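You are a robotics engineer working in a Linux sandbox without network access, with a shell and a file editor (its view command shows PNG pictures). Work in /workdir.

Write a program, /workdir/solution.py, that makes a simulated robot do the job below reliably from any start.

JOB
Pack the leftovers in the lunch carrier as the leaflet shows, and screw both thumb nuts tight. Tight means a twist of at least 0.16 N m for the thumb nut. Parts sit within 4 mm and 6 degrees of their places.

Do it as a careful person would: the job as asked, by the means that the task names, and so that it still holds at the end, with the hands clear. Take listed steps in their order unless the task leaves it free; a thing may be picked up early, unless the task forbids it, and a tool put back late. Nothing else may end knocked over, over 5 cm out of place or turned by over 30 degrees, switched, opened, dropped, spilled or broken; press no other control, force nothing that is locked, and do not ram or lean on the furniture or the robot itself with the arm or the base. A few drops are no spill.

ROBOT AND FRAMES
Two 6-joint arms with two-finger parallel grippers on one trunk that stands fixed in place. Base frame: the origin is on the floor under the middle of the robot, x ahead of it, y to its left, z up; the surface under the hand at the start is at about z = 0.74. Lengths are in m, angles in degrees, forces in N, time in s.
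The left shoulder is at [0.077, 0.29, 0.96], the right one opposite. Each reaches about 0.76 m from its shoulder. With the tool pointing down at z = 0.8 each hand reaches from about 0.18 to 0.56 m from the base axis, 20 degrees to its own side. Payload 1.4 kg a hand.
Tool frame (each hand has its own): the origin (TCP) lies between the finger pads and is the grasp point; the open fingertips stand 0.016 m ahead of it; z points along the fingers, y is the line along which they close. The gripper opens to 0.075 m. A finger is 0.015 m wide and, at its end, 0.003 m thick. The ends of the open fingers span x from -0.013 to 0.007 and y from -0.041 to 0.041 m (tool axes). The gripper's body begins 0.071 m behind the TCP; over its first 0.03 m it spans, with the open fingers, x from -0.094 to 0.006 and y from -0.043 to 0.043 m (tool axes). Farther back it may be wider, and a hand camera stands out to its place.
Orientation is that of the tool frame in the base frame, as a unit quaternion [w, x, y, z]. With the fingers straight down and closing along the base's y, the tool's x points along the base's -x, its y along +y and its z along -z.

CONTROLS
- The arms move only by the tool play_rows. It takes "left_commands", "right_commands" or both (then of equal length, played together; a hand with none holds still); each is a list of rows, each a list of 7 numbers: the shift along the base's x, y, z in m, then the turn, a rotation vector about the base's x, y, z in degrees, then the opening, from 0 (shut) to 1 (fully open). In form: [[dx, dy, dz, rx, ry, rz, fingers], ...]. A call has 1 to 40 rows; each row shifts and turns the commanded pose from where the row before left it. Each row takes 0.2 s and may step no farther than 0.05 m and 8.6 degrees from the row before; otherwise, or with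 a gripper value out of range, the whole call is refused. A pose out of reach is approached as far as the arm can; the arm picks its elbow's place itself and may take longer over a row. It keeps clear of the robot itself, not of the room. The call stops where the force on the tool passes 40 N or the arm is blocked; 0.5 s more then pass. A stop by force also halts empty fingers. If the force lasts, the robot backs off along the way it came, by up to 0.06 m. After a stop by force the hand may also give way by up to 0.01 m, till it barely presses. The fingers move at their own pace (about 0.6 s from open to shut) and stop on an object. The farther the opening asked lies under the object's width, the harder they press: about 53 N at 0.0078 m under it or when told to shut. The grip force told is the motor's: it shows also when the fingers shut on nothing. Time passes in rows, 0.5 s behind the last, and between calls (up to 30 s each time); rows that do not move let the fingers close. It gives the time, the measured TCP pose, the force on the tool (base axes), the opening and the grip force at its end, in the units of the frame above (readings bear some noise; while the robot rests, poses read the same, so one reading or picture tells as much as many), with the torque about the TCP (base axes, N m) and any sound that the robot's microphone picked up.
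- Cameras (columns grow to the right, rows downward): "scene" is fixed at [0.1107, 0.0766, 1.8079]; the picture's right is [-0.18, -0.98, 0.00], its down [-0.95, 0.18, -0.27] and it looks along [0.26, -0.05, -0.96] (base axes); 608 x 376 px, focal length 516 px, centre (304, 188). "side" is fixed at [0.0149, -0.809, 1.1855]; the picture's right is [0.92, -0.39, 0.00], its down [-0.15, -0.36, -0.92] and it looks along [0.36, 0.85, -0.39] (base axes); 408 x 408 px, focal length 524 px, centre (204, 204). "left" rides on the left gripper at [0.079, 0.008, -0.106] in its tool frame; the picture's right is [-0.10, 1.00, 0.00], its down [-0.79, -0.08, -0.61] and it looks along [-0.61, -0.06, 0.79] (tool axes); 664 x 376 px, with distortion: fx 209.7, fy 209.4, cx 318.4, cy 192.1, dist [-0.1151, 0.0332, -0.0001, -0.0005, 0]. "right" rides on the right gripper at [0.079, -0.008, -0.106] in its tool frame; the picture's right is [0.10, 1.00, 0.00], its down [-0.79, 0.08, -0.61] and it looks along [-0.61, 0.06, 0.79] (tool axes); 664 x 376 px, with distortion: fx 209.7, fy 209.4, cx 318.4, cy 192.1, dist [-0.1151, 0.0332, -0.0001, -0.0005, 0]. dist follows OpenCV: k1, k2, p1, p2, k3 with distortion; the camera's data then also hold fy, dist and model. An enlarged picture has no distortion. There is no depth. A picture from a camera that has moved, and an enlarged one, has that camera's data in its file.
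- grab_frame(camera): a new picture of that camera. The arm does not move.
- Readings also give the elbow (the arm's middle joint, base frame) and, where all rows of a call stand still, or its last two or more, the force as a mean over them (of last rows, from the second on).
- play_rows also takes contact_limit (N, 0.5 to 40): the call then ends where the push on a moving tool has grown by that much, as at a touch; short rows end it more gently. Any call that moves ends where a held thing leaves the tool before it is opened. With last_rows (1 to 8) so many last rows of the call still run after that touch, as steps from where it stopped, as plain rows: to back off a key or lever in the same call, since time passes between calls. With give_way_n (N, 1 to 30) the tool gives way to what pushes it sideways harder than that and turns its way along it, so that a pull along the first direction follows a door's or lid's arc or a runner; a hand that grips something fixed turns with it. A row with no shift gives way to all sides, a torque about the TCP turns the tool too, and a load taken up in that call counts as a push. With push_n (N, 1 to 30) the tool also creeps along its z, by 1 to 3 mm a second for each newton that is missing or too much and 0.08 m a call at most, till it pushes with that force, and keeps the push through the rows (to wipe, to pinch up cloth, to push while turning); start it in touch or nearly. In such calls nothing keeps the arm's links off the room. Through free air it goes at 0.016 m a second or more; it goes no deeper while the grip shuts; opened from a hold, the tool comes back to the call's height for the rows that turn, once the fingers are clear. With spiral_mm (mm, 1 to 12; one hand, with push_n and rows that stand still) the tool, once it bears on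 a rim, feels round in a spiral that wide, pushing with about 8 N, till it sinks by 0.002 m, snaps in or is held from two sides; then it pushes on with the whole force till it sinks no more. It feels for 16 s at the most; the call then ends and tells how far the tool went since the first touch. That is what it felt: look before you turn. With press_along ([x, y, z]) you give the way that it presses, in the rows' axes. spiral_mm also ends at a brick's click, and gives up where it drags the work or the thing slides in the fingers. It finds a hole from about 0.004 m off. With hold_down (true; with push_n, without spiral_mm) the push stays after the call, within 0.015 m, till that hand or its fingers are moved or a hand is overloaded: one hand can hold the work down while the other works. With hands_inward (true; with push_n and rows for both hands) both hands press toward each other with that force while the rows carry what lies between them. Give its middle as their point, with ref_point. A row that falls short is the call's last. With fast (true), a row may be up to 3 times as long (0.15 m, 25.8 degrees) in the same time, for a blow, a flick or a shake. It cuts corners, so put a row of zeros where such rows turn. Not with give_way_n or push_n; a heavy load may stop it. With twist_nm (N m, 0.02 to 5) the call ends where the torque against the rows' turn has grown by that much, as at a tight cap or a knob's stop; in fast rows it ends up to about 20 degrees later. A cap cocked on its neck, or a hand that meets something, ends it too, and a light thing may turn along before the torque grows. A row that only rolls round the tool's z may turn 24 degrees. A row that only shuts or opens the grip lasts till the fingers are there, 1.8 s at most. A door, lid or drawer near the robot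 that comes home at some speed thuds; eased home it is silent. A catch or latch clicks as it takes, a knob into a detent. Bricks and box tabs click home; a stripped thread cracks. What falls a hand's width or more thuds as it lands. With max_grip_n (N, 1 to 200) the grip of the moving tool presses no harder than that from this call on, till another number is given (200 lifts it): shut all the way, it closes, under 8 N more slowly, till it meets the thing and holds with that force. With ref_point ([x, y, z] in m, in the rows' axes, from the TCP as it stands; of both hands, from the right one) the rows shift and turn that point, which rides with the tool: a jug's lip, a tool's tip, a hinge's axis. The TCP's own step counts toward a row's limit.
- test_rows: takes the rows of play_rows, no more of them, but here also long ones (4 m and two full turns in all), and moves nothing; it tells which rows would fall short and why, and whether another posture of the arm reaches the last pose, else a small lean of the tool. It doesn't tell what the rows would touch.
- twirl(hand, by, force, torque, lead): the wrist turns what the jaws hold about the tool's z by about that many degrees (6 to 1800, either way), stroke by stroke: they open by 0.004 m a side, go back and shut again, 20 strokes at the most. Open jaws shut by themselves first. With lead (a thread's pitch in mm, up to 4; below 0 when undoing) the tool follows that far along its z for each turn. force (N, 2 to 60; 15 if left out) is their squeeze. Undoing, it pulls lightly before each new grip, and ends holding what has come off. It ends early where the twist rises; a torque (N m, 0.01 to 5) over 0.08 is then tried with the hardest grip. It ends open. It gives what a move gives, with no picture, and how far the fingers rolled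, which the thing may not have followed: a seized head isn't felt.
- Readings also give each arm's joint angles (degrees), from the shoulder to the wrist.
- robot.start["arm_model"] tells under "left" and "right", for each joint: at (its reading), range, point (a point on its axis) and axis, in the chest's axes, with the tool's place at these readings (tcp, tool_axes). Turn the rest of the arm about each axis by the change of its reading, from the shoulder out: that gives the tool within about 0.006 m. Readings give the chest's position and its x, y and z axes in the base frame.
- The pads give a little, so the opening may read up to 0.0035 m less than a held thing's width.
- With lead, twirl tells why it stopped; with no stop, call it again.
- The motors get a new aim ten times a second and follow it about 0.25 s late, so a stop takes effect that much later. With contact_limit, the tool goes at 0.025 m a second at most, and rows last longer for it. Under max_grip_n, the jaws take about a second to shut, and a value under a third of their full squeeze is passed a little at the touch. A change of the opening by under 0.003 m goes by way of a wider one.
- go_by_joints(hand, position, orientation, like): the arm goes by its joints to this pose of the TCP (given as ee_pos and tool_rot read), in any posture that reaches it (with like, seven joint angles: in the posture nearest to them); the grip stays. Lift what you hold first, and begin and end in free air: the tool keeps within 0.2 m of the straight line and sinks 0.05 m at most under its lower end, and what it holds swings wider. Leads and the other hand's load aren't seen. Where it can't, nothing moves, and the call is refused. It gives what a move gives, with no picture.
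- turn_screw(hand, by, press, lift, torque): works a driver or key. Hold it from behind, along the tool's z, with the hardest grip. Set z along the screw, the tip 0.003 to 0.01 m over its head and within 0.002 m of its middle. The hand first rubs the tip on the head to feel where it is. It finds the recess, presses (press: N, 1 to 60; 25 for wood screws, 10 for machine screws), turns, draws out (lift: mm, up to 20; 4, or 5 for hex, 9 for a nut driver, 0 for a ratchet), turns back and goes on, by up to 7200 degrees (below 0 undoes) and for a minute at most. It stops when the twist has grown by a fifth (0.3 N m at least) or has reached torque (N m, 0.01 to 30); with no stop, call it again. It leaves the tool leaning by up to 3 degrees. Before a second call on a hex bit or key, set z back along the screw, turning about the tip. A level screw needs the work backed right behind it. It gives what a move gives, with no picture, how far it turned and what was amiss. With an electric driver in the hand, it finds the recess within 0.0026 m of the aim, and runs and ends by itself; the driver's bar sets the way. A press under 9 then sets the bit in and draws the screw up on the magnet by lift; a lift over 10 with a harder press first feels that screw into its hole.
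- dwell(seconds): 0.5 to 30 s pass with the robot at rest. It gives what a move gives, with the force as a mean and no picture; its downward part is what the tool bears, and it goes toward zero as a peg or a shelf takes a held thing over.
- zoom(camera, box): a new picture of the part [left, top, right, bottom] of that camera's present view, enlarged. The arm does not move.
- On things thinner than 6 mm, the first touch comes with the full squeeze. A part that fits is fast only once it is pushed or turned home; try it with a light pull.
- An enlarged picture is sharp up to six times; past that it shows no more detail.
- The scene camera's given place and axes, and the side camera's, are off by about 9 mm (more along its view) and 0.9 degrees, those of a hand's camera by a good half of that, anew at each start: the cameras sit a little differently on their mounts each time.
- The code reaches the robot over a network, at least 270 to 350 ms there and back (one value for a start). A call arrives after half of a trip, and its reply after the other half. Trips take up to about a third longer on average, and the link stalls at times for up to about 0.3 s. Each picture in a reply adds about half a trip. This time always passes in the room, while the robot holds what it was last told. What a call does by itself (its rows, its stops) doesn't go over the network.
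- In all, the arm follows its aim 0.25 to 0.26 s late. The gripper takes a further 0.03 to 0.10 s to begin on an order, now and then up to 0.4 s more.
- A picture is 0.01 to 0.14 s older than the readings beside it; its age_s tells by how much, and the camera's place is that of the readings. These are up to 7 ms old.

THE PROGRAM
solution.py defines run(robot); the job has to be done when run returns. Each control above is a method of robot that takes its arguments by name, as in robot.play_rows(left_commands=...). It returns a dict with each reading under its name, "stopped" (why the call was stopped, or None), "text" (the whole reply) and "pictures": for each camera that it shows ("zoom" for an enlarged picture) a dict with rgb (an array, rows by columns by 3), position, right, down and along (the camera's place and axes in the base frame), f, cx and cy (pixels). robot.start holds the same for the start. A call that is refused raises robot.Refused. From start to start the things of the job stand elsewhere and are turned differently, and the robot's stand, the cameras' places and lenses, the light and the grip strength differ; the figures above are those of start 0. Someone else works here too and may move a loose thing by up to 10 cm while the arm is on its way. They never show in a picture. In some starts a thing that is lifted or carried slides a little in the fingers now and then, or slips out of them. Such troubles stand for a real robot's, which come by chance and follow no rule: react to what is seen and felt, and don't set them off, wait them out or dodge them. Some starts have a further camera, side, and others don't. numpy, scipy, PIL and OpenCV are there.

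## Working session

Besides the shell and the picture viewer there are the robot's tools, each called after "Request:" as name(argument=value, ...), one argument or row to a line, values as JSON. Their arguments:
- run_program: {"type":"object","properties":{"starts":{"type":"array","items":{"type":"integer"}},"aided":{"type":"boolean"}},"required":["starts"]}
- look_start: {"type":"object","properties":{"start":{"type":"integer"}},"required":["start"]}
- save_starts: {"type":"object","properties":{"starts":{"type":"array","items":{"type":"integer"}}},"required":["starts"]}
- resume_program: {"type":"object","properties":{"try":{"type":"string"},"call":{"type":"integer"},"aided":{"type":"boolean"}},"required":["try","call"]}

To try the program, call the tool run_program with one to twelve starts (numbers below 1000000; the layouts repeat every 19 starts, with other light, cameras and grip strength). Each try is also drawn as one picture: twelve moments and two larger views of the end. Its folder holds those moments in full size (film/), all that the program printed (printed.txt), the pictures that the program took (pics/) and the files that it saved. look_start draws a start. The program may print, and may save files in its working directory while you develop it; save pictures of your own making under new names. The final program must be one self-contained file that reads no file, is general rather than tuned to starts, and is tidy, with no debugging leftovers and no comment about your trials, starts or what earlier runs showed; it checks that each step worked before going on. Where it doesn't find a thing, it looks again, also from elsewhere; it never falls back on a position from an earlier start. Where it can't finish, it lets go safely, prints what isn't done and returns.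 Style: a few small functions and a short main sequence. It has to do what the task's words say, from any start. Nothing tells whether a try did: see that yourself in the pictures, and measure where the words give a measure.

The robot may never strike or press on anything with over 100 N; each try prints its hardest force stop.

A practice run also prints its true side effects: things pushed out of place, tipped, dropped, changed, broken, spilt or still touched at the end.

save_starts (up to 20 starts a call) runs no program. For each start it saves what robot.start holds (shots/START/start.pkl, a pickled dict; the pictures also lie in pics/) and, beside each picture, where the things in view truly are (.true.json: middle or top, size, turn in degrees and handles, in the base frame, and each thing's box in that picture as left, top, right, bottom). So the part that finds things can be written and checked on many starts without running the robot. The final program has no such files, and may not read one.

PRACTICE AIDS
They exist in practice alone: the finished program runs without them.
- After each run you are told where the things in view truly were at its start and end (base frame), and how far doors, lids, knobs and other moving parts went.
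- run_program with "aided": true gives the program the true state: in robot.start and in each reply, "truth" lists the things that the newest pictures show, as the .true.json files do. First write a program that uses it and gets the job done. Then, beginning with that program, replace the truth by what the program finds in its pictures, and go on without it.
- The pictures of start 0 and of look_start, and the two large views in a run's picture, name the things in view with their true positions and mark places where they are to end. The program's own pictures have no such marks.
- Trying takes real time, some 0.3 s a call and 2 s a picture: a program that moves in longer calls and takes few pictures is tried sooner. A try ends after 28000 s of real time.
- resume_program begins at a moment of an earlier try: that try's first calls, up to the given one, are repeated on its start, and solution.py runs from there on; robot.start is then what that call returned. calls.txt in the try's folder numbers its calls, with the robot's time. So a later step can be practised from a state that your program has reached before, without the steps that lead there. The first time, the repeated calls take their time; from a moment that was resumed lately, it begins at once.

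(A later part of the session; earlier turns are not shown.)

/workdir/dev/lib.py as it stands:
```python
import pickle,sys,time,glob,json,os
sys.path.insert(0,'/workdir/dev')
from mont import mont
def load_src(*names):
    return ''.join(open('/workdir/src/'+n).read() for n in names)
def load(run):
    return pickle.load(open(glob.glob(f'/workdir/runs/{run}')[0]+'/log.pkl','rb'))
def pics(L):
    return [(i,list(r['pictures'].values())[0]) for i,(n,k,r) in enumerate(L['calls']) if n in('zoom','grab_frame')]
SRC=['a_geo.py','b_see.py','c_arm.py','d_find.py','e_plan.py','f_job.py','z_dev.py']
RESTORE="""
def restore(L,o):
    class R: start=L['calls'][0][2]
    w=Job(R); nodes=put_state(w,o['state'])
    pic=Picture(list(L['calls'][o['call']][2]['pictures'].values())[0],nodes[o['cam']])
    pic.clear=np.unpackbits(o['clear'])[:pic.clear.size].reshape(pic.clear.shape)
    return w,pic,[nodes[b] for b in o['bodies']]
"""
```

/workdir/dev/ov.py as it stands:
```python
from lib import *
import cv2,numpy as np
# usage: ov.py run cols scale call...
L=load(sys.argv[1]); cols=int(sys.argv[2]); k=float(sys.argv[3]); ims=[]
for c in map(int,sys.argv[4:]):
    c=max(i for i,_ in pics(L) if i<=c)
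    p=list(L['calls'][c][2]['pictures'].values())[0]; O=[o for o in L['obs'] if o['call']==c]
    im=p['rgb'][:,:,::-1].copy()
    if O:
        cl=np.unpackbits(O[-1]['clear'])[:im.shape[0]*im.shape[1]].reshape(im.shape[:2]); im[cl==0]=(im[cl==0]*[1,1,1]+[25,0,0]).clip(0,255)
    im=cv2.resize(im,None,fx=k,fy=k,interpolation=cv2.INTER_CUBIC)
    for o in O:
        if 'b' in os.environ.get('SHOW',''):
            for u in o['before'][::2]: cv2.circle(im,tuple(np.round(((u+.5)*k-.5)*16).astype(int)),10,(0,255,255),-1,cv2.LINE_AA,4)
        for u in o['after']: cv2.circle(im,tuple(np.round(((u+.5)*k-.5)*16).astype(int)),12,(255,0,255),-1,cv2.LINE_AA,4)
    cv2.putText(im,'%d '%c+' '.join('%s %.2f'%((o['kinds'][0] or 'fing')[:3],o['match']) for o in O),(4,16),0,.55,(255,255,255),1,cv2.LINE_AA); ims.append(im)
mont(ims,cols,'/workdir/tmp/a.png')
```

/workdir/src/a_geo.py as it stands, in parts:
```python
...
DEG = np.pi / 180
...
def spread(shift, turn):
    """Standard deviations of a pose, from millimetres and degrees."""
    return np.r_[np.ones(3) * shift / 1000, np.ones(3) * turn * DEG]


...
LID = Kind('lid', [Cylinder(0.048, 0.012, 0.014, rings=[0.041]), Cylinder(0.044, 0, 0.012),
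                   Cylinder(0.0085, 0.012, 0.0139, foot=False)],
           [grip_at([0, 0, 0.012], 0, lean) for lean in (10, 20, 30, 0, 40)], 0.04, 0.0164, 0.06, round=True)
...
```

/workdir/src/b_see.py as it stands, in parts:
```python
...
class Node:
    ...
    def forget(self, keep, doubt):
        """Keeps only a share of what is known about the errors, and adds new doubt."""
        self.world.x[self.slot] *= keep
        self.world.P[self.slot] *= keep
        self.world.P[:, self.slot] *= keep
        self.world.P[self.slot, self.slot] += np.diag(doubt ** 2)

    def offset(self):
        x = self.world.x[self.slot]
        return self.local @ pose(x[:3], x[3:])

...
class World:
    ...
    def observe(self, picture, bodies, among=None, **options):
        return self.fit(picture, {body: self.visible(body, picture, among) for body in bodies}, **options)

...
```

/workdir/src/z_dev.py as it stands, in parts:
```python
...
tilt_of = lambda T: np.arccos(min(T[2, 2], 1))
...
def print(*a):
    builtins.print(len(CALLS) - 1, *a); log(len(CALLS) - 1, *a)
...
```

Request:
run_program(
  starts=[38,39,40,42,43,44,45,50,51,52,54,56],
  aided=true,
)

```text
start 38: the program ran to its end; ended at 1500 s after 450 calls; force stops 0; side effects: none; picture: runs/024_start38/film.png
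truly, at the start (base frame, m): carrier frame middle [0.464, -0.01, 0.821], turned -90.0 degrees; fried rice tier middle [0.415, 0.344, 0.762], turned -118.0 degrees; chicken tier middle [0.481, 0.159, 0.762], turned -85.0 degrees; broccoli tier middle [0.354, 0.155, 0.762], turned -96.0 degrees; inner lid middle [0.329, -0.133, 0.747], turned -153.0 degrees; inner lid middle [0.435, -0.341, 0.747], turned -47.0 degrees; carrier cover middle [0.468, -0.17, 0.762], turned -93.0 degrees; thumb nut middle [0.315, 0.007, 0.748], turned -41.0 degrees; thumb nut middle [0.372, 0.045, 0.748], turned -174.0 degrees; carrier leaflet middle [0.613, -0.014, 0.888], turned -89.0 degrees
truly, at the end (base frame, m): carrier frame middle [0.463, -0.011, 0.821], turned -95.0 degrees; fried rice tier middle [0.464, -0.01, 0.771], turned 85.0 degrees; chicken tier middle [0.464, -0.01, 0.817], turned -95.0 degrees; broccoli tier middle [0.464, -0.01, 0.862], turned -95.0 degrees; inner lid middle [0.464, -0.011, 0.788], turned 95.0 degrees; inner lid middle [0.463, -0.01, 0.833], turned -37.0 degrees; carrier cover middle [0.463, -0.011, 0.906], turned -95.0 degrees; thumb nut middle [0.458, -0.07, 0.896], turned 0.0 degrees; thumb nut middle [0.469, 0.049, 0.897], turned 43.0 degrees; short log middle [0.404, -0.63, 0.754], turned -3.0 degrees; window log middle [0.334, -0.76, 0.754], turned -92.0 degrees; door log middle [0.394, -0.76, 0.754], turned -87.0 degrees; window log middle [0.459, -0.76, 0.754], turned -88.0 degrees
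386 Trouble: the nut is not where it was
450 Done.

start 39: the program ran to its end; ended at 1404 s after 456 calls; force stops 0; side effects: none; picture: runs/024_start39/film.png
truly, at the start (base frame, m): carrier frame middle [0.473, -0.009, 0.821], turned -91.0 degrees; fried rice tier middle [0.395, 0.365, 0.762], turned 178.0 degrees; chicken tier middle [0.482, 0.165, 0.762], turned -88.0 degrees; broccoli tier middle [0.35, 0.222, 0.762], turned -80.0 degrees; inner lid middle [0.329, -0.159, 0.747], turned -89.0 degrees; inner lid middle [0.446, -0.327, 0.747], turned -178.0 degrees; carrier cover middle [0.48, -0.184, 0.762], turned -86.0 degrees; thumb nut middle [0.376, 0.073, 0.748], turned 74.0 degrees; thumb nut middle [0.351, 0.001, 0.748], turned -106.0 degrees; carrier leaflet middle [0.613, -0.024, 0.888], turned -91.0 degrees
truly, at the end (base frame, m): carrier frame middle [0.472, -0.011, 0.821], turned -94.0 degrees; fried rice tier middle [0.472, -0.011, 0.772], turned 86.0 degrees; chicken tier middle [0.472, -0.011, 0.817], turned -94.0 degrees; broccoli tier middle [0.473, -0.011, 0.863], turned -94.0 degrees; inner lid middle [0.472, -0.011, 0.788], turned -47.0 degrees; inner lid middle [0.474, -0.012, 0.834], turned -168.0 degrees; carrier cover middle [0.472, -0.013, 0.907], turned -94.0 degrees; thumb nut middle [0.476, 0.048, 0.901], turned -167.0 degrees; thumb nut middle [0.467, -0.071, 0.896], turned -66.0 degrees; short log middle [0.404, -0.63, 0.754], turned -3.0 degrees; window log middle [0.334, -0.76, 0.754], turned -92.0 degrees; door log middle [0.394, -0.76, 0.754], turned -87.0 degrees; window log middle [0.459, -0.76, 0.754], turned -88.0 degrees
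149 Trouble: the green tier is not where it was
270 Trouble: the frame is not where it was
410 Trouble: the frame is not where it was
417 Trouble: the frame is not where it was
425 Trouble: the frame is not where it was
432 Trouble: the frame is not where it was
439 Trouble: the frame is not where it was
446 Trouble: the frame is not where it was
454 Trouble: the frame is not where it was
456 Not done: tightening nut 1, tightening nut 2

start 40: the program ran to its end; ended at 1664 s after 522 calls; force stops 1, the hardest at 40 N; side effects: none; picture: runs/024_start40/film.png
truly, at the start (base frame, m): carrier frame middle [0.47, 0.037, 0.821], turned -89.0 degrees; fried rice tier middle [0.472, 0.434, 0.762], turned -82.0 degrees; chicken tier middle [0.532, 0.215, 0.762], turned -88.0 degrees; broccoli tier middle [0.389, 0.2, 0.762], turned -95.0 degrees; inner lid middle [0.392, -0.122, 0.747], turned 82.0 degrees; inner lid middle [0.387, -0.33, 0.747], turned -57.0 degrees; carrier cover middle [0.515, -0.128, 0.762], turned -94.0 degrees; thumb nut middle [0.562, 0.353, 0.748], turned 74.0 degrees; thumb nut middle [0.377, 0.361, 0.748], turned 114.0 degrees; short log middle [0.454, -0.58, 0.754], turned -3.0 degrees; window log middle [0.384, -0.71, 0.754], turned -92.0 degrees; door log middle [0.444, -0.71, 0.754], turned -87.0 degrees; carrier leaflet middle [0.664, 0.06, 0.888], turned -89.0 degrees; window log middle [0.509, -0.71, 0.754], turned -88.0 degrees
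truly, at the end (base frame, m): carrier frame middle [0.467, 0.039, 0.821], turned -95.0 degrees; fried rice tier middle [0.467, 0.038, 0.771], turned 85.0 degrees; chicken tier middle [0.466, 0.039, 0.817], turned 85.0 degrees; broccoli tier middle [0.466, 0.039, 0.862], turned -95.0 degrees; inner lid middle [0.466, 0.04, 0.788], turned 107.0 degrees; inner lid middle [0.466, 0.04, 0.833], turned -2.0 degrees; carrier cover middle [0.466, 0.039, 0.906], turned -95.0 degrees; thumb nut middle [0.461, -0.02, 0.897], turned 24.0 degrees; thumb nut middle [0.472, 0.099, 0.896], turned 152.0 degrees; window log middle [0.384, -0.71, 0.754], turned -92.0 degrees; short log middle [0.454, -0.58, 0.754], turned -3.0 degrees; door log middle [0.444, -0.71, 0.754], turned -87.0 degrees
85 Trouble: the lid does not sit right
123 Trouble: the yellow tier is not where it was
179 Trouble: the lid does not sit right
283 Trouble: the left arm was stopped: stopped in row 8 (left hand): the force on the tool passed its limit at 40 N (the readings are from after the stop); the commanded pose is now the measured one
522 Done.

start 42: the program ran to its end; ended at 1507 s after 459 calls; force stops 0; side effects: none; picture: runs/024_start42/film.png
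truly, at the start (base frame, m): carrier frame middle [0.464, -0.01, 0.821], turned -90.0 degrees; fried rice tier middle [0.412, 0.354, 0.762], turned 163.0 degrees; chicken tier middle [0.48, 0.165, 0.762], turned -86.0 degrees; broccoli tier middle [0.355, 0.191, 0.762], turned -98.0 degrees; inner lid middle [0.34, -0.152, 0.747], turned -98.0 degrees; inner lid middle [0.407, -0.342, 0.747], turned -76.0 degrees; carrier cover middle [0.475, -0.182, 0.762], turned -86.0 degrees; thumb nut middle [0.379, -0.027, 0.748], turned 7.0 degrees; thumb nut middle [0.313, 0.032, 0.748], turned -45.0 degrees; carrier leaflet middle [0.616, -0.021, 0.888], turned -90.0 degrees
truly, at the end (base frame, m): carrier frame middle [0.463, -0.01, 0.821], turned -102.0 degrees; fried rice tier middle [0.464, -0.009, 0.771], turned 78.0 degrees; chicken tier middle [0.464, -0.01, 0.817], turned -102.0 degrees; broccoli tier middle [0.464, -0.01, 0.862], turned -102.0 degrees; inner lid middle [0.464, -0.01, 0.788], turned -80.0 degrees; inner lid middle [0.465, -0.009, 0.833], turned -43.0 degrees; carrier cover middle [0.464, -0.01, 0.906], turned -102.0 degrees; thumb nut middle [0.475, 0.049, 0.897], turned -94.0 degrees; thumb nut middle [0.451, -0.069, 0.896], turned 11.0 degrees; short log middle [0.404, -0.63, 0.754], turned -3.0 degrees; window log middle [0.334, -0.76, 0.754], turned -92.0 degrees; door log middle [0.394, -0.76, 0.754], turned -87.0 degrees; window log middle [0.459, -0.76, 0.754], turned -88.0 degrees
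151 Trouble: the green tier is not where it was
459 Done.

start 43: the program ran to its end; ended at 1354 s after 414 calls; force stops 0; side effects: none; picture: runs/024_start43/film.png
truly, at the start (base frame, m): carrier frame middle [0.464, -0.01, 0.821], turned -90.0 degrees; fried rice tier middle [0.558, 0.354, 0.762], turned -44.0 degrees; chicken tier middle [0.482, 0.165, 0.762], turned -88.0 degrees; broccoli tier middle [0.357, 0.187, 0.762], turned -83.0 degrees; inner lid middle [0.339, -0.138, 0.747], turned -94.0 degrees; inner lid middle [0.415, -0.36, 0.747], turned 118.0 degrees; carrier cover middle [0.475, -0.211, 0.762], turned -90.0 degrees; thumb nut middle [0.347, -0.045, 0.748], turned 107.0 degrees; thumb nut middle [0.297, 0.017, 0.748], turned 169.0 degrees; carrier leaflet middle [0.608, -0.01, 0.888], turned -90.0 degrees
truly, at the end (base frame, m): carrier frame middle [0.459, -0.008, 0.821], turned -101.0 degrees; fried rice tier middle [0.459, -0.008, 0.771], turned -101.0 degrees; chicken tier middle [0.459, -0.009, 0.817], turned -101.0 degrees; broccoli tier middle [0.458, -0.008, 0.862], turned -101.0 degrees; inner lid middle [0.459, -0.009, 0.788], turned -75.0 degrees; inner lid middle [0.459, -0.009, 0.833], turned 137.0 degrees; carrier cover middle [0.458, -0.008, 0.906], turned -101.0 degrees; thumb nut middle [0.448, -0.067, 0.897], turned 66.0 degrees; thumb nut middle [0.47, 0.051, 0.896], turned -123.0 degrees; short log middle [0.404, -0.63, 0.754], turned -3.0 degrees; window log middle [0.334, -0.76, 0.754], turned -92.0 degrees; door log middle [0.394, -0.76, 0.754], turned -87.0 degrees; window log middle [0.459, -0.76, 0.754], turned -88.0 degrees
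414 Done.

start 44: the program ran to its end; ended at 1744 s after 544 calls; force stops 0; side effects: none; picture: runs/024_start44/film.png
truly, at the start (base frame, m): carrier frame middle [0.514, -0.01, 0.821], turned -90.0 degrees; fried rice tier middle [0.566, 0.338, 0.762], turned 12.0 degrees; chicken tier middle [0.529, 0.182, 0.762], turned -96.0 degrees; broccoli tier middle [0.396, 0.161, 0.762], turned -98.0 degrees; inner lid middle [0.391, -0.198, 0.747], turned -103.0 degrees; inner lid middle [0.406, -0.378, 0.747], turned 88.0 degrees; carrier cover middle [0.528, -0.193, 0.762], turned -86.0 degrees; thumb nut middle [0.359, 0.023, 0.748], turned -106.0 degrees; thumb nut middle [0.406, 0.01, 0.748], turned 103.0 degrees; carrier leaflet middle [0.658, -0.01, 0.888], turned -90.0 degrees
truly, at the end (base frame, m): carrier frame middle [0.513, -0.007, 0.821], turned -97.0 degrees; fried rice tier middle [0.514, -0.008, 0.771], turned -97.0 degrees; chicken tier middle [0.513, -0.008, 0.817], turned -97.0 degrees; broccoli tier middle [0.513, -0.007, 0.862], turned -97.0 degrees; inner lid middle [0.513, -0.009, 0.788], turned -80.0 degrees; inner lid middle [0.512, -0.008, 0.833], turned 141.0 degrees; carrier cover middle [0.513, -0.008, 0.906], turned -97.0 degrees; thumb nut middle [0.521, 0.052, 0.896], turned -49.0 degrees; thumb nut middle [0.506, -0.067, 0.897], turned 66.0 degrees; short log middle [0.454, -0.63, 0.754], turned -3.0 degrees; window log middle [0.384, -0.76, 0.754], turned -92.0 degrees; door log middle [0.444, -0.76, 0.754], turned -87.0 degrees
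120 Trouble: the yellow tier slipped
266 Trouble: the frame is not where it was
310 Trouble: the frame is not where it was
544 Done.

start 45: the program ran to its end; ended at 1880 s after 600 calls; force stops 0; side effects: none; picture: runs/024_start45/film.png
truly, at the start (base frame, m): carrier frame middle [0.493, 0.05, 0.821], turned -90.0 degrees; fried rice tier middle [0.471, 0.408, 0.762], turned 163.0 degrees; chicken tier middle [0.53, 0.244, 0.762], turned -91.0 degrees; broccoli tier middle [0.379, 0.226, 0.762], turned -168.0 degrees; inner lid middle [0.381, -0.164, 0.747], turned 140.0 degrees; inner lid middle [0.395, -0.336, 0.747], turned -128.0 degrees; carrier cover middle [0.521, -0.139, 0.762], turned -85.0 degrees; thumb nut middle [0.359, 0.054, 0.748], turned -28.0 degrees; thumb nut middle [0.38, -0.032, 0.748], turned 34.0 degrees; carrier leaflet middle [0.658, 0.04, 0.888], turned -90.0 degrees
truly, at the end (base frame, m): carrier frame middle [0.468, 0.03, 0.821], turned -99.0 degrees; fried rice tier middle [0.468, 0.029, 0.771], turned 81.0 degrees; chicken tier middle [0.468, 0.029, 0.817], turned -99.0 degrees; broccoli tier middle [0.468, 0.03, 0.862], turned 81.0 degrees; inner lid middle [0.467, 0.029, 0.788], turned -140.0 degrees; inner lid middle [0.467, 0.028, 0.833], turned -93.0 degrees; carrier cover middle [0.468, 0.029, 0.906], turned -99.0 degrees; thumb nut middle [0.478, 0.089, 0.896], turned 94.0 degrees; thumb nut middle [0.459, -0.03, 0.897], turned 145.0 degrees; window log middle [0.384, -0.71, 0.754], turned -92.0 degrees; short log middle [0.454, -0.58, 0.754], turned -3.0 degrees; door log middle [0.444, -0.71, 0.754], turned -87.0 degrees
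106 Trouble: the lid does not sit right
132 Trouble: the lid does not sit right
149 Trouble: the lid is not where it was
186 Trouble: the lid does not sit right
600 Done.

start 50: the program ran to its end; ended at 773 s after 300 calls; force stops 0; side effects: none; picture: runs/024_start50/film.png
truly, at the start (base frame, m): carrier frame middle [0.464, 0.09, 0.821], turned -90.0 degrees; fried rice tier middle [0.478, 0.448, 0.762], turned 72.0 degrees; chicken tier middle [0.482, 0.265, 0.762], turned -88.0 degrees; broccoli tier middle [0.351, 0.277, 0.762], turned -98.0 degrees; inner lid middle [0.344, -0.087, 0.747], turned -88.0 degrees; inner lid middle [0.372, -0.285, 0.747], turned 105.0 degrees; carrier cover middle [0.472, -0.071, 0.762], turned -90.0 degrees; thumb nut middle [0.302, 0.166, 0.748], turned -65.0 degrees; thumb nut middle [0.604, -0.183, 0.748], turned 156.0 degrees; carrier leaflet middle [0.61, 0.087, 0.888], turned -90.0 degrees
truly, at the end (base frame, m): carrier frame middle [0.4, 0.05, 0.821], turned -95.0 degrees; fried rice tier middle [0.401, 0.05, 0.772], turned -95.0 degrees; chicken tier middle [0.401, 0.051, 0.817], turned -95.0 degrees; broccoli tier middle [0.4, 0.051, 0.863], turned -95.0 degrees; inner lid middle [0.401, 0.05, 0.788], turned -76.0 degrees; inner lid middle [0.401, 0.051, 0.834], turned 160.0 degrees; carrier cover middle [0.401, 0.05, 0.906], turned -95.0 degrees; thumb nut middle [0.395, -0.01, 0.903], turned -43.0 degrees; thumb nut middle [0.605, -0.183, 0.748], turned 156.0 degrees; window log middle [0.334, -0.66, 0.754], turned -92.0 degrees; short log middle [0.404, -0.53, 0.754], turned -3.0 degrees; door log middle [0.394, -0.66, 0.754], turned -87.0 degrees; window log middle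 [0.459, -0.66, 0.754], turned -88.0 degrees
167 Trouble: the left arm was stopped: stopped in row 7 (left hand): the held thing left the tool; the commanded pose is now the measured one
273 Trouble: the frame is not where it was
285 Trouble: no hand can take the nut to the frame
288 Trouble: no hand can take the nut to the frame
291 Trouble: no hand can take the nut to the frame
294 Trouble: no hand can take the nut to the frame
297 Trouble: no hand can take the nut to the frame
300 Trouble: no hand can take the nut to the frame
300 Not done: putting on a nut, running nut 1 down, tightening nut 2, tightening nut 1, tightening nut 2

start 51: the program ran to its end; ended at 1357 s after 419 calls; force stops 0; side effects: none; picture: runs/024_start51/film.png
truly, at the start (base frame, m): carrier frame middle [0.474, 0.007, 0.821], turned -94.0 degrees; fried rice tier middle [0.56, 0.343, 0.762], turned 75.0 degrees; chicken tier middle [0.49, 0.175, 0.762], turned 90.0 degrees; broccoli tier middle [0.337, 0.193, 0.762], turned -105.0 degrees; inner lid middle [0.331, -0.209, 0.747], turned 107.0 degrees; inner lid middle [0.396, -0.355, 0.747], turned -153.0 degrees; carrier cover middle [0.462, -0.182, 0.762], turned -84.0 degrees; thumb nut middle [0.328, 0.072, 0.748], turned 132.0 degrees; thumb nut middle [0.315, -0.015, 0.748], turned 101.0 degrees; carrier leaflet middle [0.608, -0.01, 0.888], turned -90.0 degrees
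truly, at the end (base frame, m): carrier frame middle [0.473, 0.008, 0.821], turned -98.0 degrees; fried rice tier middle [0.473, 0.009, 0.771], turned -98.0 degrees; chicken tier middle [0.472, 0.008, 0.817], turned 82.0 degrees; broccoli tier middle [0.473, 0.008, 0.862], turned -98.0 degrees; inner lid middle [0.474, 0.008, 0.788], turned 159.0 degrees; inner lid middle [0.472, 0.007, 0.833], turned -102.0 degrees; carrier cover middle [0.472, 0.008, 0.906], turned -98.0 degrees; thumb nut middle [0.481, 0.068, 0.896], turned -157.0 degrees; thumb nut middle [0.465, -0.051, 0.897], turned 47.0 degrees; short log middle [0.404, -0.63, 0.754], turned -3.0 degrees; window log middle [0.334, -0.76, 0.754], turned -92.0 degrees; door log middle [0.394, -0.76, 0.754], turned -87.0 degrees; window log middle [0.459, -0.76, 0.754], turned -88.0 degrees
419 Done.

start 52: the program ran to its end; ended at 1440 s after 427 calls; force stops 0; side effects: none; picture: runs/024_start52/film.png
truly, at the start (base frame, m): carrier frame middle [0.464, -0.01, 0.821], turned -90.0 degrees; fried rice tier middle [0.414, 0.397, 0.762], turned -20.0 degrees; chicken tier middle [0.482, 0.173, 0.762], turned -93.0 degrees; broccoli tier middle [0.341, 0.164, 0.762], turned -94.0 degrees; inner lid middle [0.339, -0.158, 0.747], turned -89.0 degrees; inner lid middle [0.363, -0.28, 0.747], turned -91.0 degrees; carrier cover middle [0.479, -0.187, 0.762], turned -89.0 degrees; thumb nut middle [0.349, -0.013, 0.748], turned 38.0 degrees; thumb nut middle [0.426, 0.281, 0.748], turned 5.0 degrees; carrier leaflet middle [0.608, -0.01, 0.888], turned -90.0 degrees
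truly, at the end (base frame, m): carrier frame middle [0.462, -0.009, 0.821], turned -95.0 degrees; fried rice tier middle [0.463, -0.01, 0.771], turned -95.0 degrees; chicken tier middle [0.463, -0.009, 0.817], turned -95.0 degrees; broccoli tier middle [0.462, -0.009, 0.862], turned -95.0 degrees; inner lid middle [0.463, -0.01, 0.788], turned -64.0 degrees; inner lid middle [0.463, -0.009, 0.833], turned -36.0 degrees; carrier cover middle [0.462, -0.009, 0.906], turned -96.0 degrees; thumb nut middle [0.457, -0.069, 0.897], turned 18.0 degrees; thumb nut middle [0.468, 0.051, 0.896], turned 43.0 degrees; short log middle [0.404, -0.63, 0.754], turned -3.0 degrees; window log middle [0.334, -0.76, 0.754], turned -92.0 degrees; door log middle [0.394, -0.76, 0.754], turned -87.0 degrees; window log middle [0.459, -0.76, 0.754], turned -88.0 degrees
427 Done.

start 54: the program ran to its end; ended at 1394 s after 434 calls; force stops 0; side effects: none; picture: runs/024_start54/film.png
truly, at the start (base frame, m): carrier frame middle [0.462, -0.024, 0.821], turned -93.0 degrees; fried rice tier middle [0.329, 0.363, 0.762], turned 152.0 degrees; chicken tier middle [0.481, 0.2, 0.762], turned -92.0 degrees; broccoli tier middle [0.348, 0.144, 0.762], turned -90.0 degrees; inner lid middle [0.304, -0.13, 0.747], turned 53.0 degrees; inner lid middle [0.318, -0.339, 0.747], turned 35.0 degrees; carrier cover middle [0.471, -0.192, 0.762], turned -90.0 degrees; thumb nut middle [0.311, -0.018, 0.748], turned 115.0 degrees; thumb nut middle [0.367, -0.235, 0.748], turned -76.0 degrees; carrier leaflet middle [0.617, 0.007, 0.888], turned -90.0 degrees
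truly, at the end (base frame, m): carrier frame middle [0.461, -0.026, 0.821], turned -101.0 degrees; fried rice tier middle [0.461, -0.026, 0.771], turned 79.0 degrees; chicken tier middle [0.461, -0.026, 0.817], turned -101.0 degrees; broccoli tier middle [0.461, -0.026, 0.862], turned -101.0 degrees; inner lid middle [0.462, -0.026, 0.788], turned -64.0 degrees; inner lid middle [0.462, -0.025, 0.833], turned -36.0 degrees; carrier cover middle [0.46, -0.026, 0.906], turned -101.0 degrees; thumb nut middle [0.449, -0.084, 0.897], turned 58.0 degrees; thumb nut middle [0.473, 0.033, 0.896], turned -11.0 degrees; short log middle [0.404, -0.63, 0.754], turned -3.0 degrees; window log middle [0.334, -0.76, 0.754], turned -92.0 degrees; door log middle [0.394, -0.76, 0.754], turned -87.0 degrees; window log middle [0.459, -0.76, 0.754], turned -88.0 degrees
434 Done.

start 56: the program ran to its end; ended at 1378 s after 427 calls; force stops 0; side effects: none; picture: runs/024_start56/film.png
truly, at the start (base frame, m): carrier frame middle [0.464, -0.01, 0.821], turned -90.0 degrees; fried rice tier middle [0.488, 0.34, 0.762], turned -72.0 degrees; chicken tier middle [0.479, 0.16, 0.762], turned -94.0 degrees; broccoli tier middle [0.344, 0.176, 0.762], turned -100.0 degrees; inner lid middle [0.343, -0.161, 0.747], turned 168.0 degrees; inner lid middle [0.377, -0.334, 0.747], turned -158.0 degrees; carrier cover middle [0.475, -0.186, 0.762], turned -89.0 degrees; thumb nut middle [0.342, 0.362, 0.748], turned 157.0 degrees; thumb nut middle [0.325, 0.034, 0.748], turned 1.0 degrees; carrier leaflet middle [0.608, -0.01, 0.888], turned -90.0 degrees
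truly, at the end (base frame, m): carrier frame middle [0.463, -0.006, 0.821], turned -97.0 degrees; fried rice tier middle [0.464, -0.006, 0.771], turned -97.0 degrees; chicken tier middle [0.463, -0.006, 0.817], turned -97.0 degrees; broccoli tier middle [0.463, -0.006, 0.862], turned -97.0 degrees; inner lid middle [0.463, -0.007, 0.788], turned 70.0 degrees; inner lid middle [0.462, -0.007, 0.833], turned -91.0 degrees; carrier cover middle [0.464, -0.007, 0.906], turned -97.0 degrees; thumb nut middle [0.471, 0.053, 0.896], turned -118.0 degrees; thumb nut middle [0.456, -0.066, 0.897], turned -37.0 degrees; short log middle [0.404, -0.63, 0.754], turned -3.0 degrees; window log middle [0.334, -0.76, 0.754], turned -92.0 degrees; door log middle [0.394, -0.76, 0.754], turned -87.0 degrees; window log middle [0.459, -0.76, 0.754], turned -88.0 degrees
427 Done.
```

```bash
cd /workdir/runs; grep -v " c 0.0\| fwd " 024_start39/notes.txt | tail -75 | cut -c1-170
```

```text
161  440s at grip   err   0.3  -0.3  -0.3 r  0.1 -0.0 -0.1 m 74 73 72 | z 0.740 t 0 xy [-140  178] y -81 est 0.7400 t 0.0 w 22.4
164  443s lifted    err  -0.6  -0.2  -0.7 r -1.0  0.1  1.7 m 74 | z 0.767 t 1 xy [-140  178] y -79 est 0.7679 t 1.4 w 4.2
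171  462s align     err   0.0  -0.4  -2.8 r -0.3 -0.3 -0.9 m 76 70 | z 0.916 t 1 xy [0 1] y -91 est 0.9154 t 0.5 w 4.2
173  466s align     err   0.8  -0.8  -0.3 r -0.1 -0.3 -0.1 m 77 68 | z 0.882 t 1 xy [0 2] y -90 est 0.8809 t 0.5 w 4.2
175  471s lower     err   0.0   0.2   1.3 r -0.5 -0.0  0.2 m 79 62 | z 0.863 t 0 xy [-1  1] y -90 est 0.8615 t 0.5 w 4.2
177  475s lower     err  -0.4   0.3  -0.1 r  0.0  0.3  1.7 m 77 59 63 | z 0.847 t 1 xy [0 0] y -90 est 0.8456 t 0.2 w 4.2
181  484s released  err   0.8   0.8  -1.6 r -0.8  0.9  0.8 m 71 59 59 | z 0.841 t 0 xy [0 1] y -91 est 0.8391 t 1.1 w 22.1
## 181 pack cover 
pack cover right [-0.005  0.     0.036] 30
190  516s at grip   err   0.3  -0.0  -1.2 r  0.0  0.1  0.2 m 71 73 | z 0.740 t 0 xy [   7 -174] y -86 est 0.7400 t 0.1 w 40.2
193  519s lifted    err   0.6  -0.1  -1.2 r -0.1 -0.1  0.0 m 66 | z 0.759 t 1 xy [   3 -175] y -86 est 0.7616 t 1.1 w 14.3
197  528s align     err  -0.6   0.2  -1.0 r -0.3  0.3 -0.1 m 66 75 | z 0.916 t 1 xy [1 0] y -92 est 0.9172 t 0.4 w 14.3
200  535s align     err   1.2   0.2  -0.5 r -0.2 -0.1  0.1 m 66 76 | z 0.909 t 0 xy [1 2] y -92 est 0.9097 t 0.3 w 14.3
202  540s lower     err   2.6  -3.8  13.1 r -1.2 -0.7  0.1 m 65 75 | z 0.902 t 1 xy [5 2] y -92 est 0.9023 t 1.4 w 14.3
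208  556s align     err   0.4  -0.9   0.7 r  0.0 -0.0  0.1 m 67 77 | z 0.910 t 1 xy [1 0] y -92 est 0.9110 t 0.1 w 14.3
210  561s lower     err  -0.6   1.2   0.7 r  0.3 -0.3 -0.2 m 67 70 | z 0.890 t 0 xy [0 1] y -92 est 0.8900 t 0.5 w 14.3
214  569s released  err  -0.7   0.9  -1.2 r  0.1 -0.4  0.5 m 69 67 | z 0.884 t 0 xy [0 0] y -91 est 0.8834 t 0.5 w 40.2
## 214 pack nut 
pack nut left [0.001 0.004 0.02 ] 20
222  610s at grip   err   2.0  -0.4   0.2 r  0.2  0.1 -0.1 m 85 83 | z 0.740 t 0 xy [-97  83] y 74 est 0.7400 t 0.0 w 38.1
225  613s lifted    err  -0.4  -1.8   0.8 r -0.3 -0.8  0.1 m 82 | z 0.761 t 1 xy [-102   86] y 74 est 0.7623 t 0.2 w 25.1
229  622s align     err  -1.4  -2.1  -1.5 r  0.5  0.1  0.5 m 88 63 | z 0.918 t 1 xy [ 3 58] y 118 est 0.9169 t 0.6 w 25.1
232  629s align     err   1.1  -0.6   0.6 r  0.2  0.1 -0.0 m 86 64 | z 0.913 t 1 xy [ 4 61] y 117 est 0.9110 t 0.3 w 25.1
234  634s lower     err   2.6  -1.8   5.5 r -0.9 -0.5  0.2 m 80 65 | z 0.903 t 2 xy [ 6 62] y 118 est 0.9008 t 1.0 w 25.1
238  643s align     err  -0.2   0.5  -0.6 r  0.7  0.1  0.2 m 85 65 | z 0.911 t 1 xy [ 1 61] y 117 est 0.9097 t 0.8 w 25.1
240  648s lower     err  -1.5   1.3  -2.4 r  0.3 -0.1  0.2 m 83 66 | z 0.895 t 0 xy [ 0 60] y 117 est 0.8930 t 0.4 w 25.1
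244  655s released  err  -0.3   1.0  -2.4 r  0.7 -0.3  0.0 m 79 63 | z 0.895 t 0 xy [ 0 60] y 115 est 0.8930 t 0.9 w 37.8
## 244 pack nut 
pack nut right [-0.    -0.004  0.02 ] 20
251  689s at grip   err   0.9   0.8   0.1 r -0.3  0.2 -0.1 m 84 83 | z 0.740 t 0 xy [-122   11] y -106 est 0.7400 t 0.0 w 37.9
254  692s lifted    err   0.0   1.3   0.1 r -0.2  0.1 -0.1 m 84 | z 0.760 t 1 xy [-126    8] y -107 est 0.7608 t 1.5 w 23.6
258  700s align     err  -1.9  -0.7  -3.6 r -1.0  0.1 -0.1 m 87 69 | z 0.916 t 0 xy [ -2 -60] y -123 est 0.9146 t 0.9 w 23.6
260  704s align     err  -0.9  -0.1   0.8 r -0.4  0.1 -0.0 m 87 69 | z 0.913 t 1 xy [ -1 -60] y -124 est 0.9110 t 0.4 w 23.6
262  708s lower     err  -0.5  -0.1  -2.0 r -0.8  0.2 -0.1 m 87 71 | z 0.895 t 0 xy [ -1 -60] y -126 est 0.8931 t 0.7 w 23.4
266  716s released  err   0.2  -0.9  -1.8 r -0.5 -0.5 -0.0 m 86 70 | z 0.895 t 0 xy [ -1 -60] y -127 est 0.8934 t 0.6 w 38.3
## 266 g 0 0.0018
screw 0
270 Trouble: the frame is not where it was
screw 0
277  751s play 4.6  m 84 49 50 | z 0.895 t 0 xy [ 0 60] y 115 est 0.8926 t 0.1 w 37.8
281  762s play 3.4  m 83 51 51 | z 0.895 t 0 xy [ 0 60] y 115 est 0.8914 t 0.1 w 37.8
282  767s at grip   err   0.0  -0.8   0.5 r -0.1  0.0  0.2 | z 0.895 t 0 xy [ 0 60] y 115 est 0.8914 t 0.1 w 37.8
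291  803s play 2.5  m 79 51 51 | z 0.894 t 0 xy [ 1 60] y 109 est 0.8905 t 0.1 w 38.4
298  832s play 2.0  m 78 52 52 | z 0.893 t 0 xy [ 1 60] y -164 est 0.8900 t 0.1 w 38.6
## 299 g 1
screw 1
304  853s play 5.7  m 87 68 | z 0.895 t 0 xy [ -1 -60] y -127 est 0.8934 t 0.2 w 38.3
309  867s play 5.9  m 85 68 | z 0.895 t 0 xy [ -1 -60] y -127 est 0.8936 t 0.1 w 38.3
310  871s at grip   err  -1.7  -0.8   0.6 r  0.3  0.1 -0.3 | z 0.895 t 0 xy [ -1 -60] y -127 est 0.8936 t 0.1 w 38.3
319  908s play 4.8  m 85 67 | z 0.894 t 0 xy [ -1 -60] y -117 est 0.8925 t 0.1 w 38.6
328  948s play 3.8  m 84 66 | z 0.893 t 0 xy [ -1 -60] y -115 est 0.8915 t 0.0 w 38.5
337  988s play 2.8  m 85 66 | z 0.892 t 0 xy [ -1 -60] y -115 est 0.8904 t 0.1 w 38.4
346 1028s play 1.8  m 84 66 | z 0.891 t 0 xy [  0 -60] y -115 est 0.8894 t 0.1 w 38.2
355 1070s play 0.9  m 83 66 | z 0.890 t 0 xy [  0 -60] y -114 est 0.8885 t 0.2 w 38.7
364 1119s play 0.2  m 84 66 | z 0.889 t 0 xy [  0 -60] y -114 est 0.8878 t 0.2 w 38.4
393 1230s play -0.4 m 81 67 | z 0.888 t 0 xy [ -2 -60] y -56 est 0.8873 t 0.2 w 38.4
394 1230s play -0.3 m 82 67 | z 0.888 t 0 xy [ -2 -60] y -56 est 0.8873 t 0.3 w 38.4
404 1257s play -0.3 m 81 66 | z 0.888 t 0 xy [ -5 -60] y -66 est 0.8873 t 0.3 w 38.6
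405 1257s play -0.2 m 82 66 | z 0.888 t 0 xy [ -5 -60] y -66 est 0.8874 t 0.3 w 38.6
## 406 g 0
screw 0
410 Trouble: the frame is not where it was
screw 0
417 Trouble: the frame is not where it was
screw 0
425 Trouble: the frame is not where it was
screw 0
432 Trouble: the frame is not where it was
screw 0
439 Trouble: the frame is not where it was
screw 0
446 Trouble: the frame is not where it was
screw 0
454 Trouble: the frame is not where it was
456 Not done: tightening nut 1, tightening nut 2
```

```bash
cd /workdir/dev; python3 ov.py 024_start39 3 0.9 268 270 408 410 417 425
```

```text
(no output)
```

View /workdir/tmp/a.png

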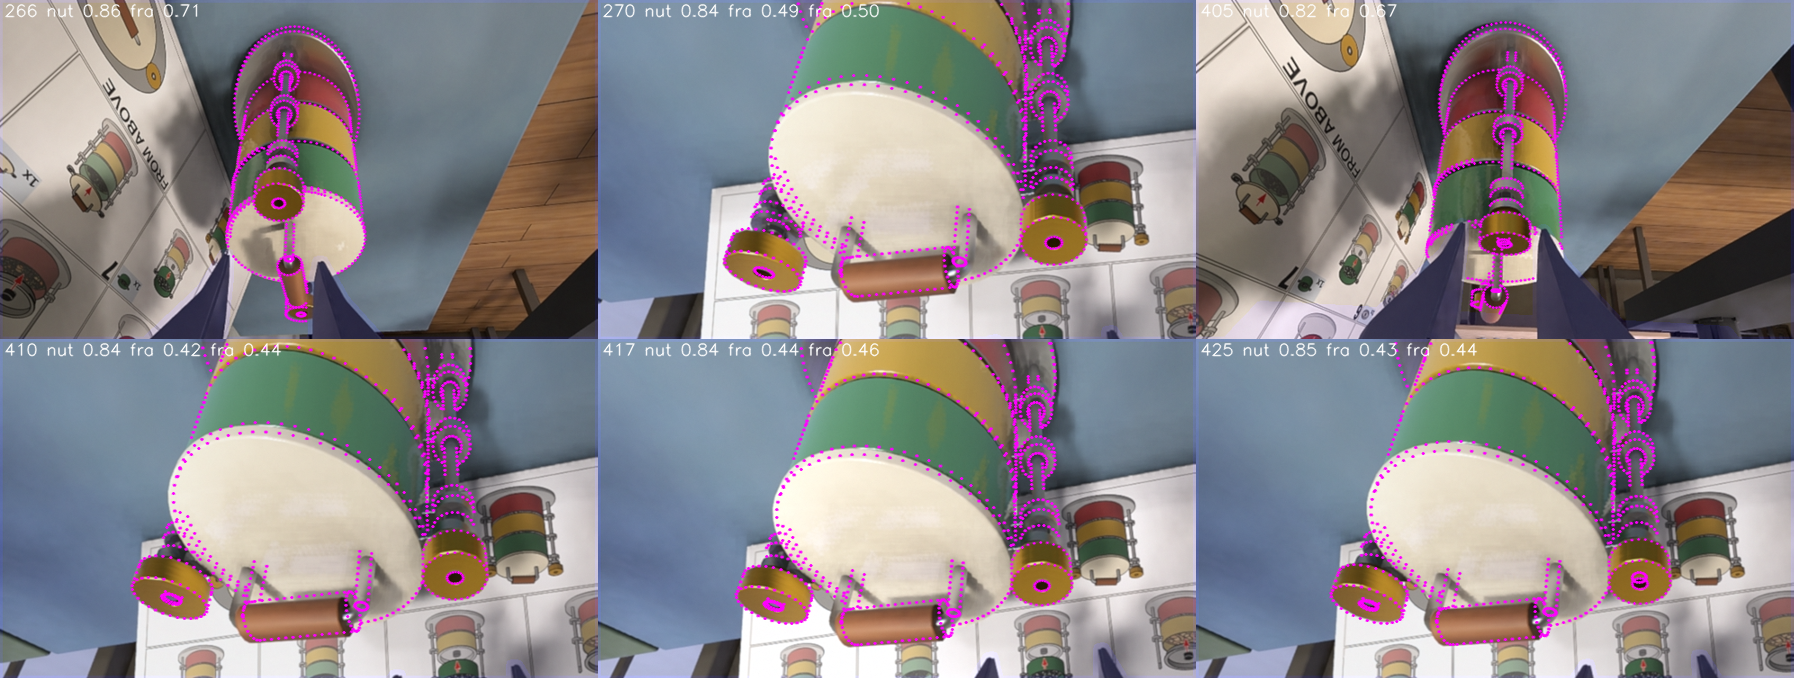

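```bash
cd /workdir/dev; cat > t30.py <<'E'
from lib import *
exec(load_src(*SRC)); exec(RESTORE)
import collections
for run in sys.argv[1:]:
    L=load(run); O=L['obs']
    for i,o in enumerate(O):
        if o['kinds'][0]=='frame' and len(o['kinds'])>1 and o['match']<0.53 and o['k'].get('least')==0.5:
            out=[]
            for d in (None,(0.5,0.5),(1,1),(1.5,1.5)):
                w,pic,B=restore(L,o)
                if d:
                    for b in B[1:]: b.forget(1,spread(*d))
                m=w.observe(pic,B,least=0); out.append('%.2f'%m)
                if d==(1,1):
                    det=' '.join('%s %s'%(str(b)[:3],np.r_[b.offset()[:3,3]*1000,tilt_of(b.offset())/DEG].round(1).tolist()) for b in B[1:] if b.kind is not LID)
            print(run,o['call'],o['cam'],'%.2f'%o['match'],out,det if '-v' in os.environ.get('V','') else '')
E
V=-v python3 t30.py 024_start39 024_start44 024_start50 | cut -c1-260
```

```text
-1 024_start39 270 left.cam 0.50 ['0.50', '0.53', '0.52', '0.53'] red [-0.7, -0.2, 9.3, 0.2] yel [-0.4, -0.4, 54.0, 0.5] gre [0.3, -0.9, 98.5, 1.4] cov [0.2, -1.1, 143.8, 0.1] nut [60.3, 0.0, 154.7, 0.5]
-1 024_start39 277 left.cam 0.50 ['0.50', '0.50', '0.52', '0.53'] red [-0.7, 0.3, 9.6, 0.3] yel [-0.1, -0.4, 54.0, 0.6] gre [0.4, -0.8, 99.2, 0.7] cov [0.2, -1.5, 143.3, 0.1] nut [60.0, 0.2, 154.3, 0.2]
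-1 024_start39 281 left.cam 0.52 ['0.52', '0.54', '0.55', '0.56'] red [-0.6, -0.1, 9.3, 0.4] yel [-0.8, -0.4, 53.5, 0.8] gre [0.0, -0.7, 99.4, 0.6] cov [0.0, -1.1, 142.8, 0.1] nut [60.1, 0.2, 153.6, 0.5]
-1 024_start39 291 left.cam 0.51 ['0.51', '0.53', '0.54', '0.54'] red [-0.7, -0.4, 9.5, 0.1] yel [0.1, -0.1, 54.4, 1.0] gre [-0.2, -1.1, 99.3, 0.8] cov [-0.1, -0.6, 142.4, 0.2] nut [60.0, -0.1, 153.1, 0.3]
-1 024_start39 298 left.cam 0.52 ['0.52', '0.54', '0.55', '0.56'] red [-0.6, -0.1, 9.6, 0.2] yel [-0.9, -0.8, 53.2, 0.9] gre [-0.1, -0.3, 99.5, 1.0] cov [-0.1, -0.8, 142.6, 0.1] nut [60.2, 0.0, 153.5, 0.2]
-1 024_start39 410 left.cam 0.44 ['0.44', '0.50', '0.53', '0.55'] red [-1.0, -0.2, 9.3, 0.2] yel [-0.4, -0.1, 54.3, 0.4] gre [0.3, -0.7, 98.6, 1.4] cov [0.8, -1.2, 143.7, 1.8] nut [59.7, -0.8, 146.9, 0.6]
-1 024_start39 417 left.cam 0.46 ['0.46', '0.53', '0.55', '0.55'] red [-1.0, -0.3, 9.3, 0.3] yel [-0.3, 0.0, 54.4, 0.5] gre [0.4, -0.7, 98.9, 1.4] cov [0.9, -0.9, 143.3, 1.8] nut [59.6, -0.9, 146.7, 0.5]
-1 024_start39 425 left.cam 0.44 ['0.44', '0.50', '0.52', '0.54'] red [-0.9, 0.2, 9.5, 0.3] yel [-0.2, -0.4, 54.0, 0.8] gre [-0.2, -0.4, 99.2, 1.0] cov [0.9, -1.4, 143.1, 1.8] nut [59.5, -0.8, 146.7, 0.5]
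-1 024_start39 432 left.cam 0.41 ['0.41', '0.45', '0.49', '0.50'] red [-1.2, -0.1, 9.3, 0.4] yel [-0.7, 0.3, 54.3, 0.5] gre [-0.1, -0.3, 98.8, 1.1] cov [0.4, -1.2, 143.5, 1.7] nut [59.5, -0.8, 146.6, 0.6]
-1 024_start39 439 left.cam 0.42 ['0.42', '0.44', '0.48', '0.50'] red [-1.0, 0.0, 9.5, 0.3] yel [-0.7, -0.0, 54.1, 0.5] gre [-0.0, -0.5, 98.8, 1.2] cov [0.5, -1.3, 143.5, 1.8] nut [59.5, -0.7, 146.6, 0.5]
-1 024_start39 446 left.cam 0.40 ['0.40', '0.46', '0.50', '0.51'] red [-1.1, -0.3, 9.3, 0.4] yel [-0.7, 0.2, 54.1, 0.5] gre [-0.1, -0.3, 98.9, 1.3] cov [0.5, -1.0, 143.4, 1.8] nut [59.5, -0.7, 146.6, 0.5]
-1 024_start39 454 left.cam 0.45 ['0.45', '0.53', '0.54', '0.55'] red [-1.2, 0.2, 9.5, 0.3] yel [-0.3, -0.5, 54.0, 0.8] gre [0.0, -0.5, 98.9, 0.8] cov [0.8, -1.5, 143.0, 1.6] nut [59.4, -0.7, 146.6, 0.5]
-1 024_start44 266 right.cam 0.44 ['0.44', '0.46', '0.46', '0.46'] red [0.7, 0.2, 8.9, 0.4] yel [1.2, -0.1, 54.2, 0.8] gre [0.8, -0.0, 98.8, 1.1]
-1 024_start44 310 right.cam 0.36 ['0.36', '0.41', '0.43', '0.45'] red [0.7, 0.2, 8.9, 0.4] yel [1.3, -0.4, 54.2, 0.8] gre [1.3, 0.3, 99.2, 0.5]
-1 024_start50 273 right.cam 0.46 ['0.46', '0.50', '0.51', '0.53'] red [0.5, -0.2, 8.0, 0.2] yel [1.0, -0.3, 53.3, 0.7] gre [0.9, 1.1, 98.5, 0.5] cov [0.2, -0.6, 141.1, 0.5] nut [-60.1, 0.1, 155.7, 0.1]
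```

```bash
cd /workdir/dev; grep -v " c 0.0\| fwd " ../runs/024_start44/notes.txt | awk '{n=($1=="##")?$2:$1} n>=225 && n<=350' | cut -c1-170;  python3 ov.py 024_start44 3 0.9 252 262 266 306 310 345
```

```text
229  636s align     err  -0.4   2.6  -1.5 r  0.1 -0.3  0.2 m 57 57 74 | z 0.917 t 1 xy [-3 -1] y -90 est 0.9167 t 0.3 w 14.0
249  691s align     err  -1.6  -1.3   0.0 r -0.0  0.2 -0.4 m 70 62 72 | z 0.910 t 1 xy [ 1 -1] y -91 est 0.9102 t 0.3 w 14.0
251  696s lower     err   2.8  -3.6  12.3 r -1.2 -0.9  0.3 m 62 68 | z 0.902 t 1 xy [3 2] y -90 est 0.9015 t 1.4 w 14.0
260  720s align     err   0.1  -0.1   0.5 r -0.1 -0.1 -0.1 m 58 58 76 | z 0.911 t 1 xy [-2  0] y -91 est 0.9106 t 0.1 w 14.0
262  724s lower     err  -0.2   0.5  -6.3 r  0.4 -0.1  0.2 m 60 67 | z 0.884 t 1 xy [0 0] y -90 est 0.8828 t 0.3 w 14.0
266 Trouble: the frame is not where it was
277  766s at grip   err  -2.0  -2.4  -4.5 r  0.4 -0.3 -0.3 m 62 66 68 | z 0.884 t 0 xy [-1 -1] y -90 est 0.8822 t 0.7 w 40.2
280  769s lifted    err   1.3   0.3  -5.0 r  0.3  0.4  0.2 m 59 59 | z 0.918 t 1 xy [3 0] y -90 est 0.9150 t 1.1 w 14.5
285  781s align     err   0.2   0.2  -2.3 r  0.2 -0.0 -0.1 m 60 75 | z 0.916 t 1 xy [0 0] y -91 est 0.9159 t 0.1 w 14.5
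304  833s align     err  -0.1  -0.7  -0.2 r  0.0  0.1  0.0 m 52 52 71 | z 0.910 t 1 xy [1 0] y -91 est 0.9099 t 0.2 w 14.4
306  838s lower     err   0.9   0.3   2.9 r -0.3  0.1  0.1 m 53 53 69 | z 0.893 t 1 xy [0 1] y -90 est 0.8921 t 0.4 w 14.4
310 Trouble: the frame is not where it was
## 314 pack nut 
320  885s at grip   err   2.3   0.1   1.6 r -0.2  0.3  0.0 m 88 84 83 | z 0.740 t 0 xy [-108   20] y 103 est 0.7399 t 0.0 w 37.6
323  888s lifted    err  -0.1   1.7   2.0 r  0.1  0.2 -0.0 m 84 | z 0.759 t 2 xy [-112   17] y 104 est 0.7599 t 1.8 w 24.4
328  900s align     err   0.7  -0.2   0.8 r -0.4 -0.3 -0.4 m 89 72 | z 0.920 t 1 xy [  0 -61] y 72 est 0.9191 t 0.6 w 24.4
330  904s align     err   0.3   0.4   0.6 r -0.4 -0.0  0.2 m 89 73 | z 0.911 t 1 xy [  0 -60] y 73 est 0.9109 t 0.5 w 24.4
332  908s lower     err  -0.2   0.1  -1.1 r -0.3  0.1 -0.2 m 86 75 | z 0.895 t 0 xy [ -1 -60] y 73 est 0.8942 t 0.4 w 24.3
336  916s released  err  -0.2  -0.2  -0.8 r  0.1 -0.2  0.0 m 84 70 | z 0.895 t 0 xy [ -1 -60] y 74 est 0.8944 t 0.3 w 38.0
## 336 pack nut 
345  954s at grip   err   0.9  -2.3   0.8 r  0.3  0.1  0.4 m 85 82 | z 0.740 t 0 xy [-155   33] y -106 est 0.7400 t 0.0 w 38.4
348  957s lifted    err   0.5   0.3   1.0 r  1.9  0.1  0.4 m 84 | z 0.763 t 1 xy [-158   34] y -106 est 0.7642 t 2.8 w 24.6
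```

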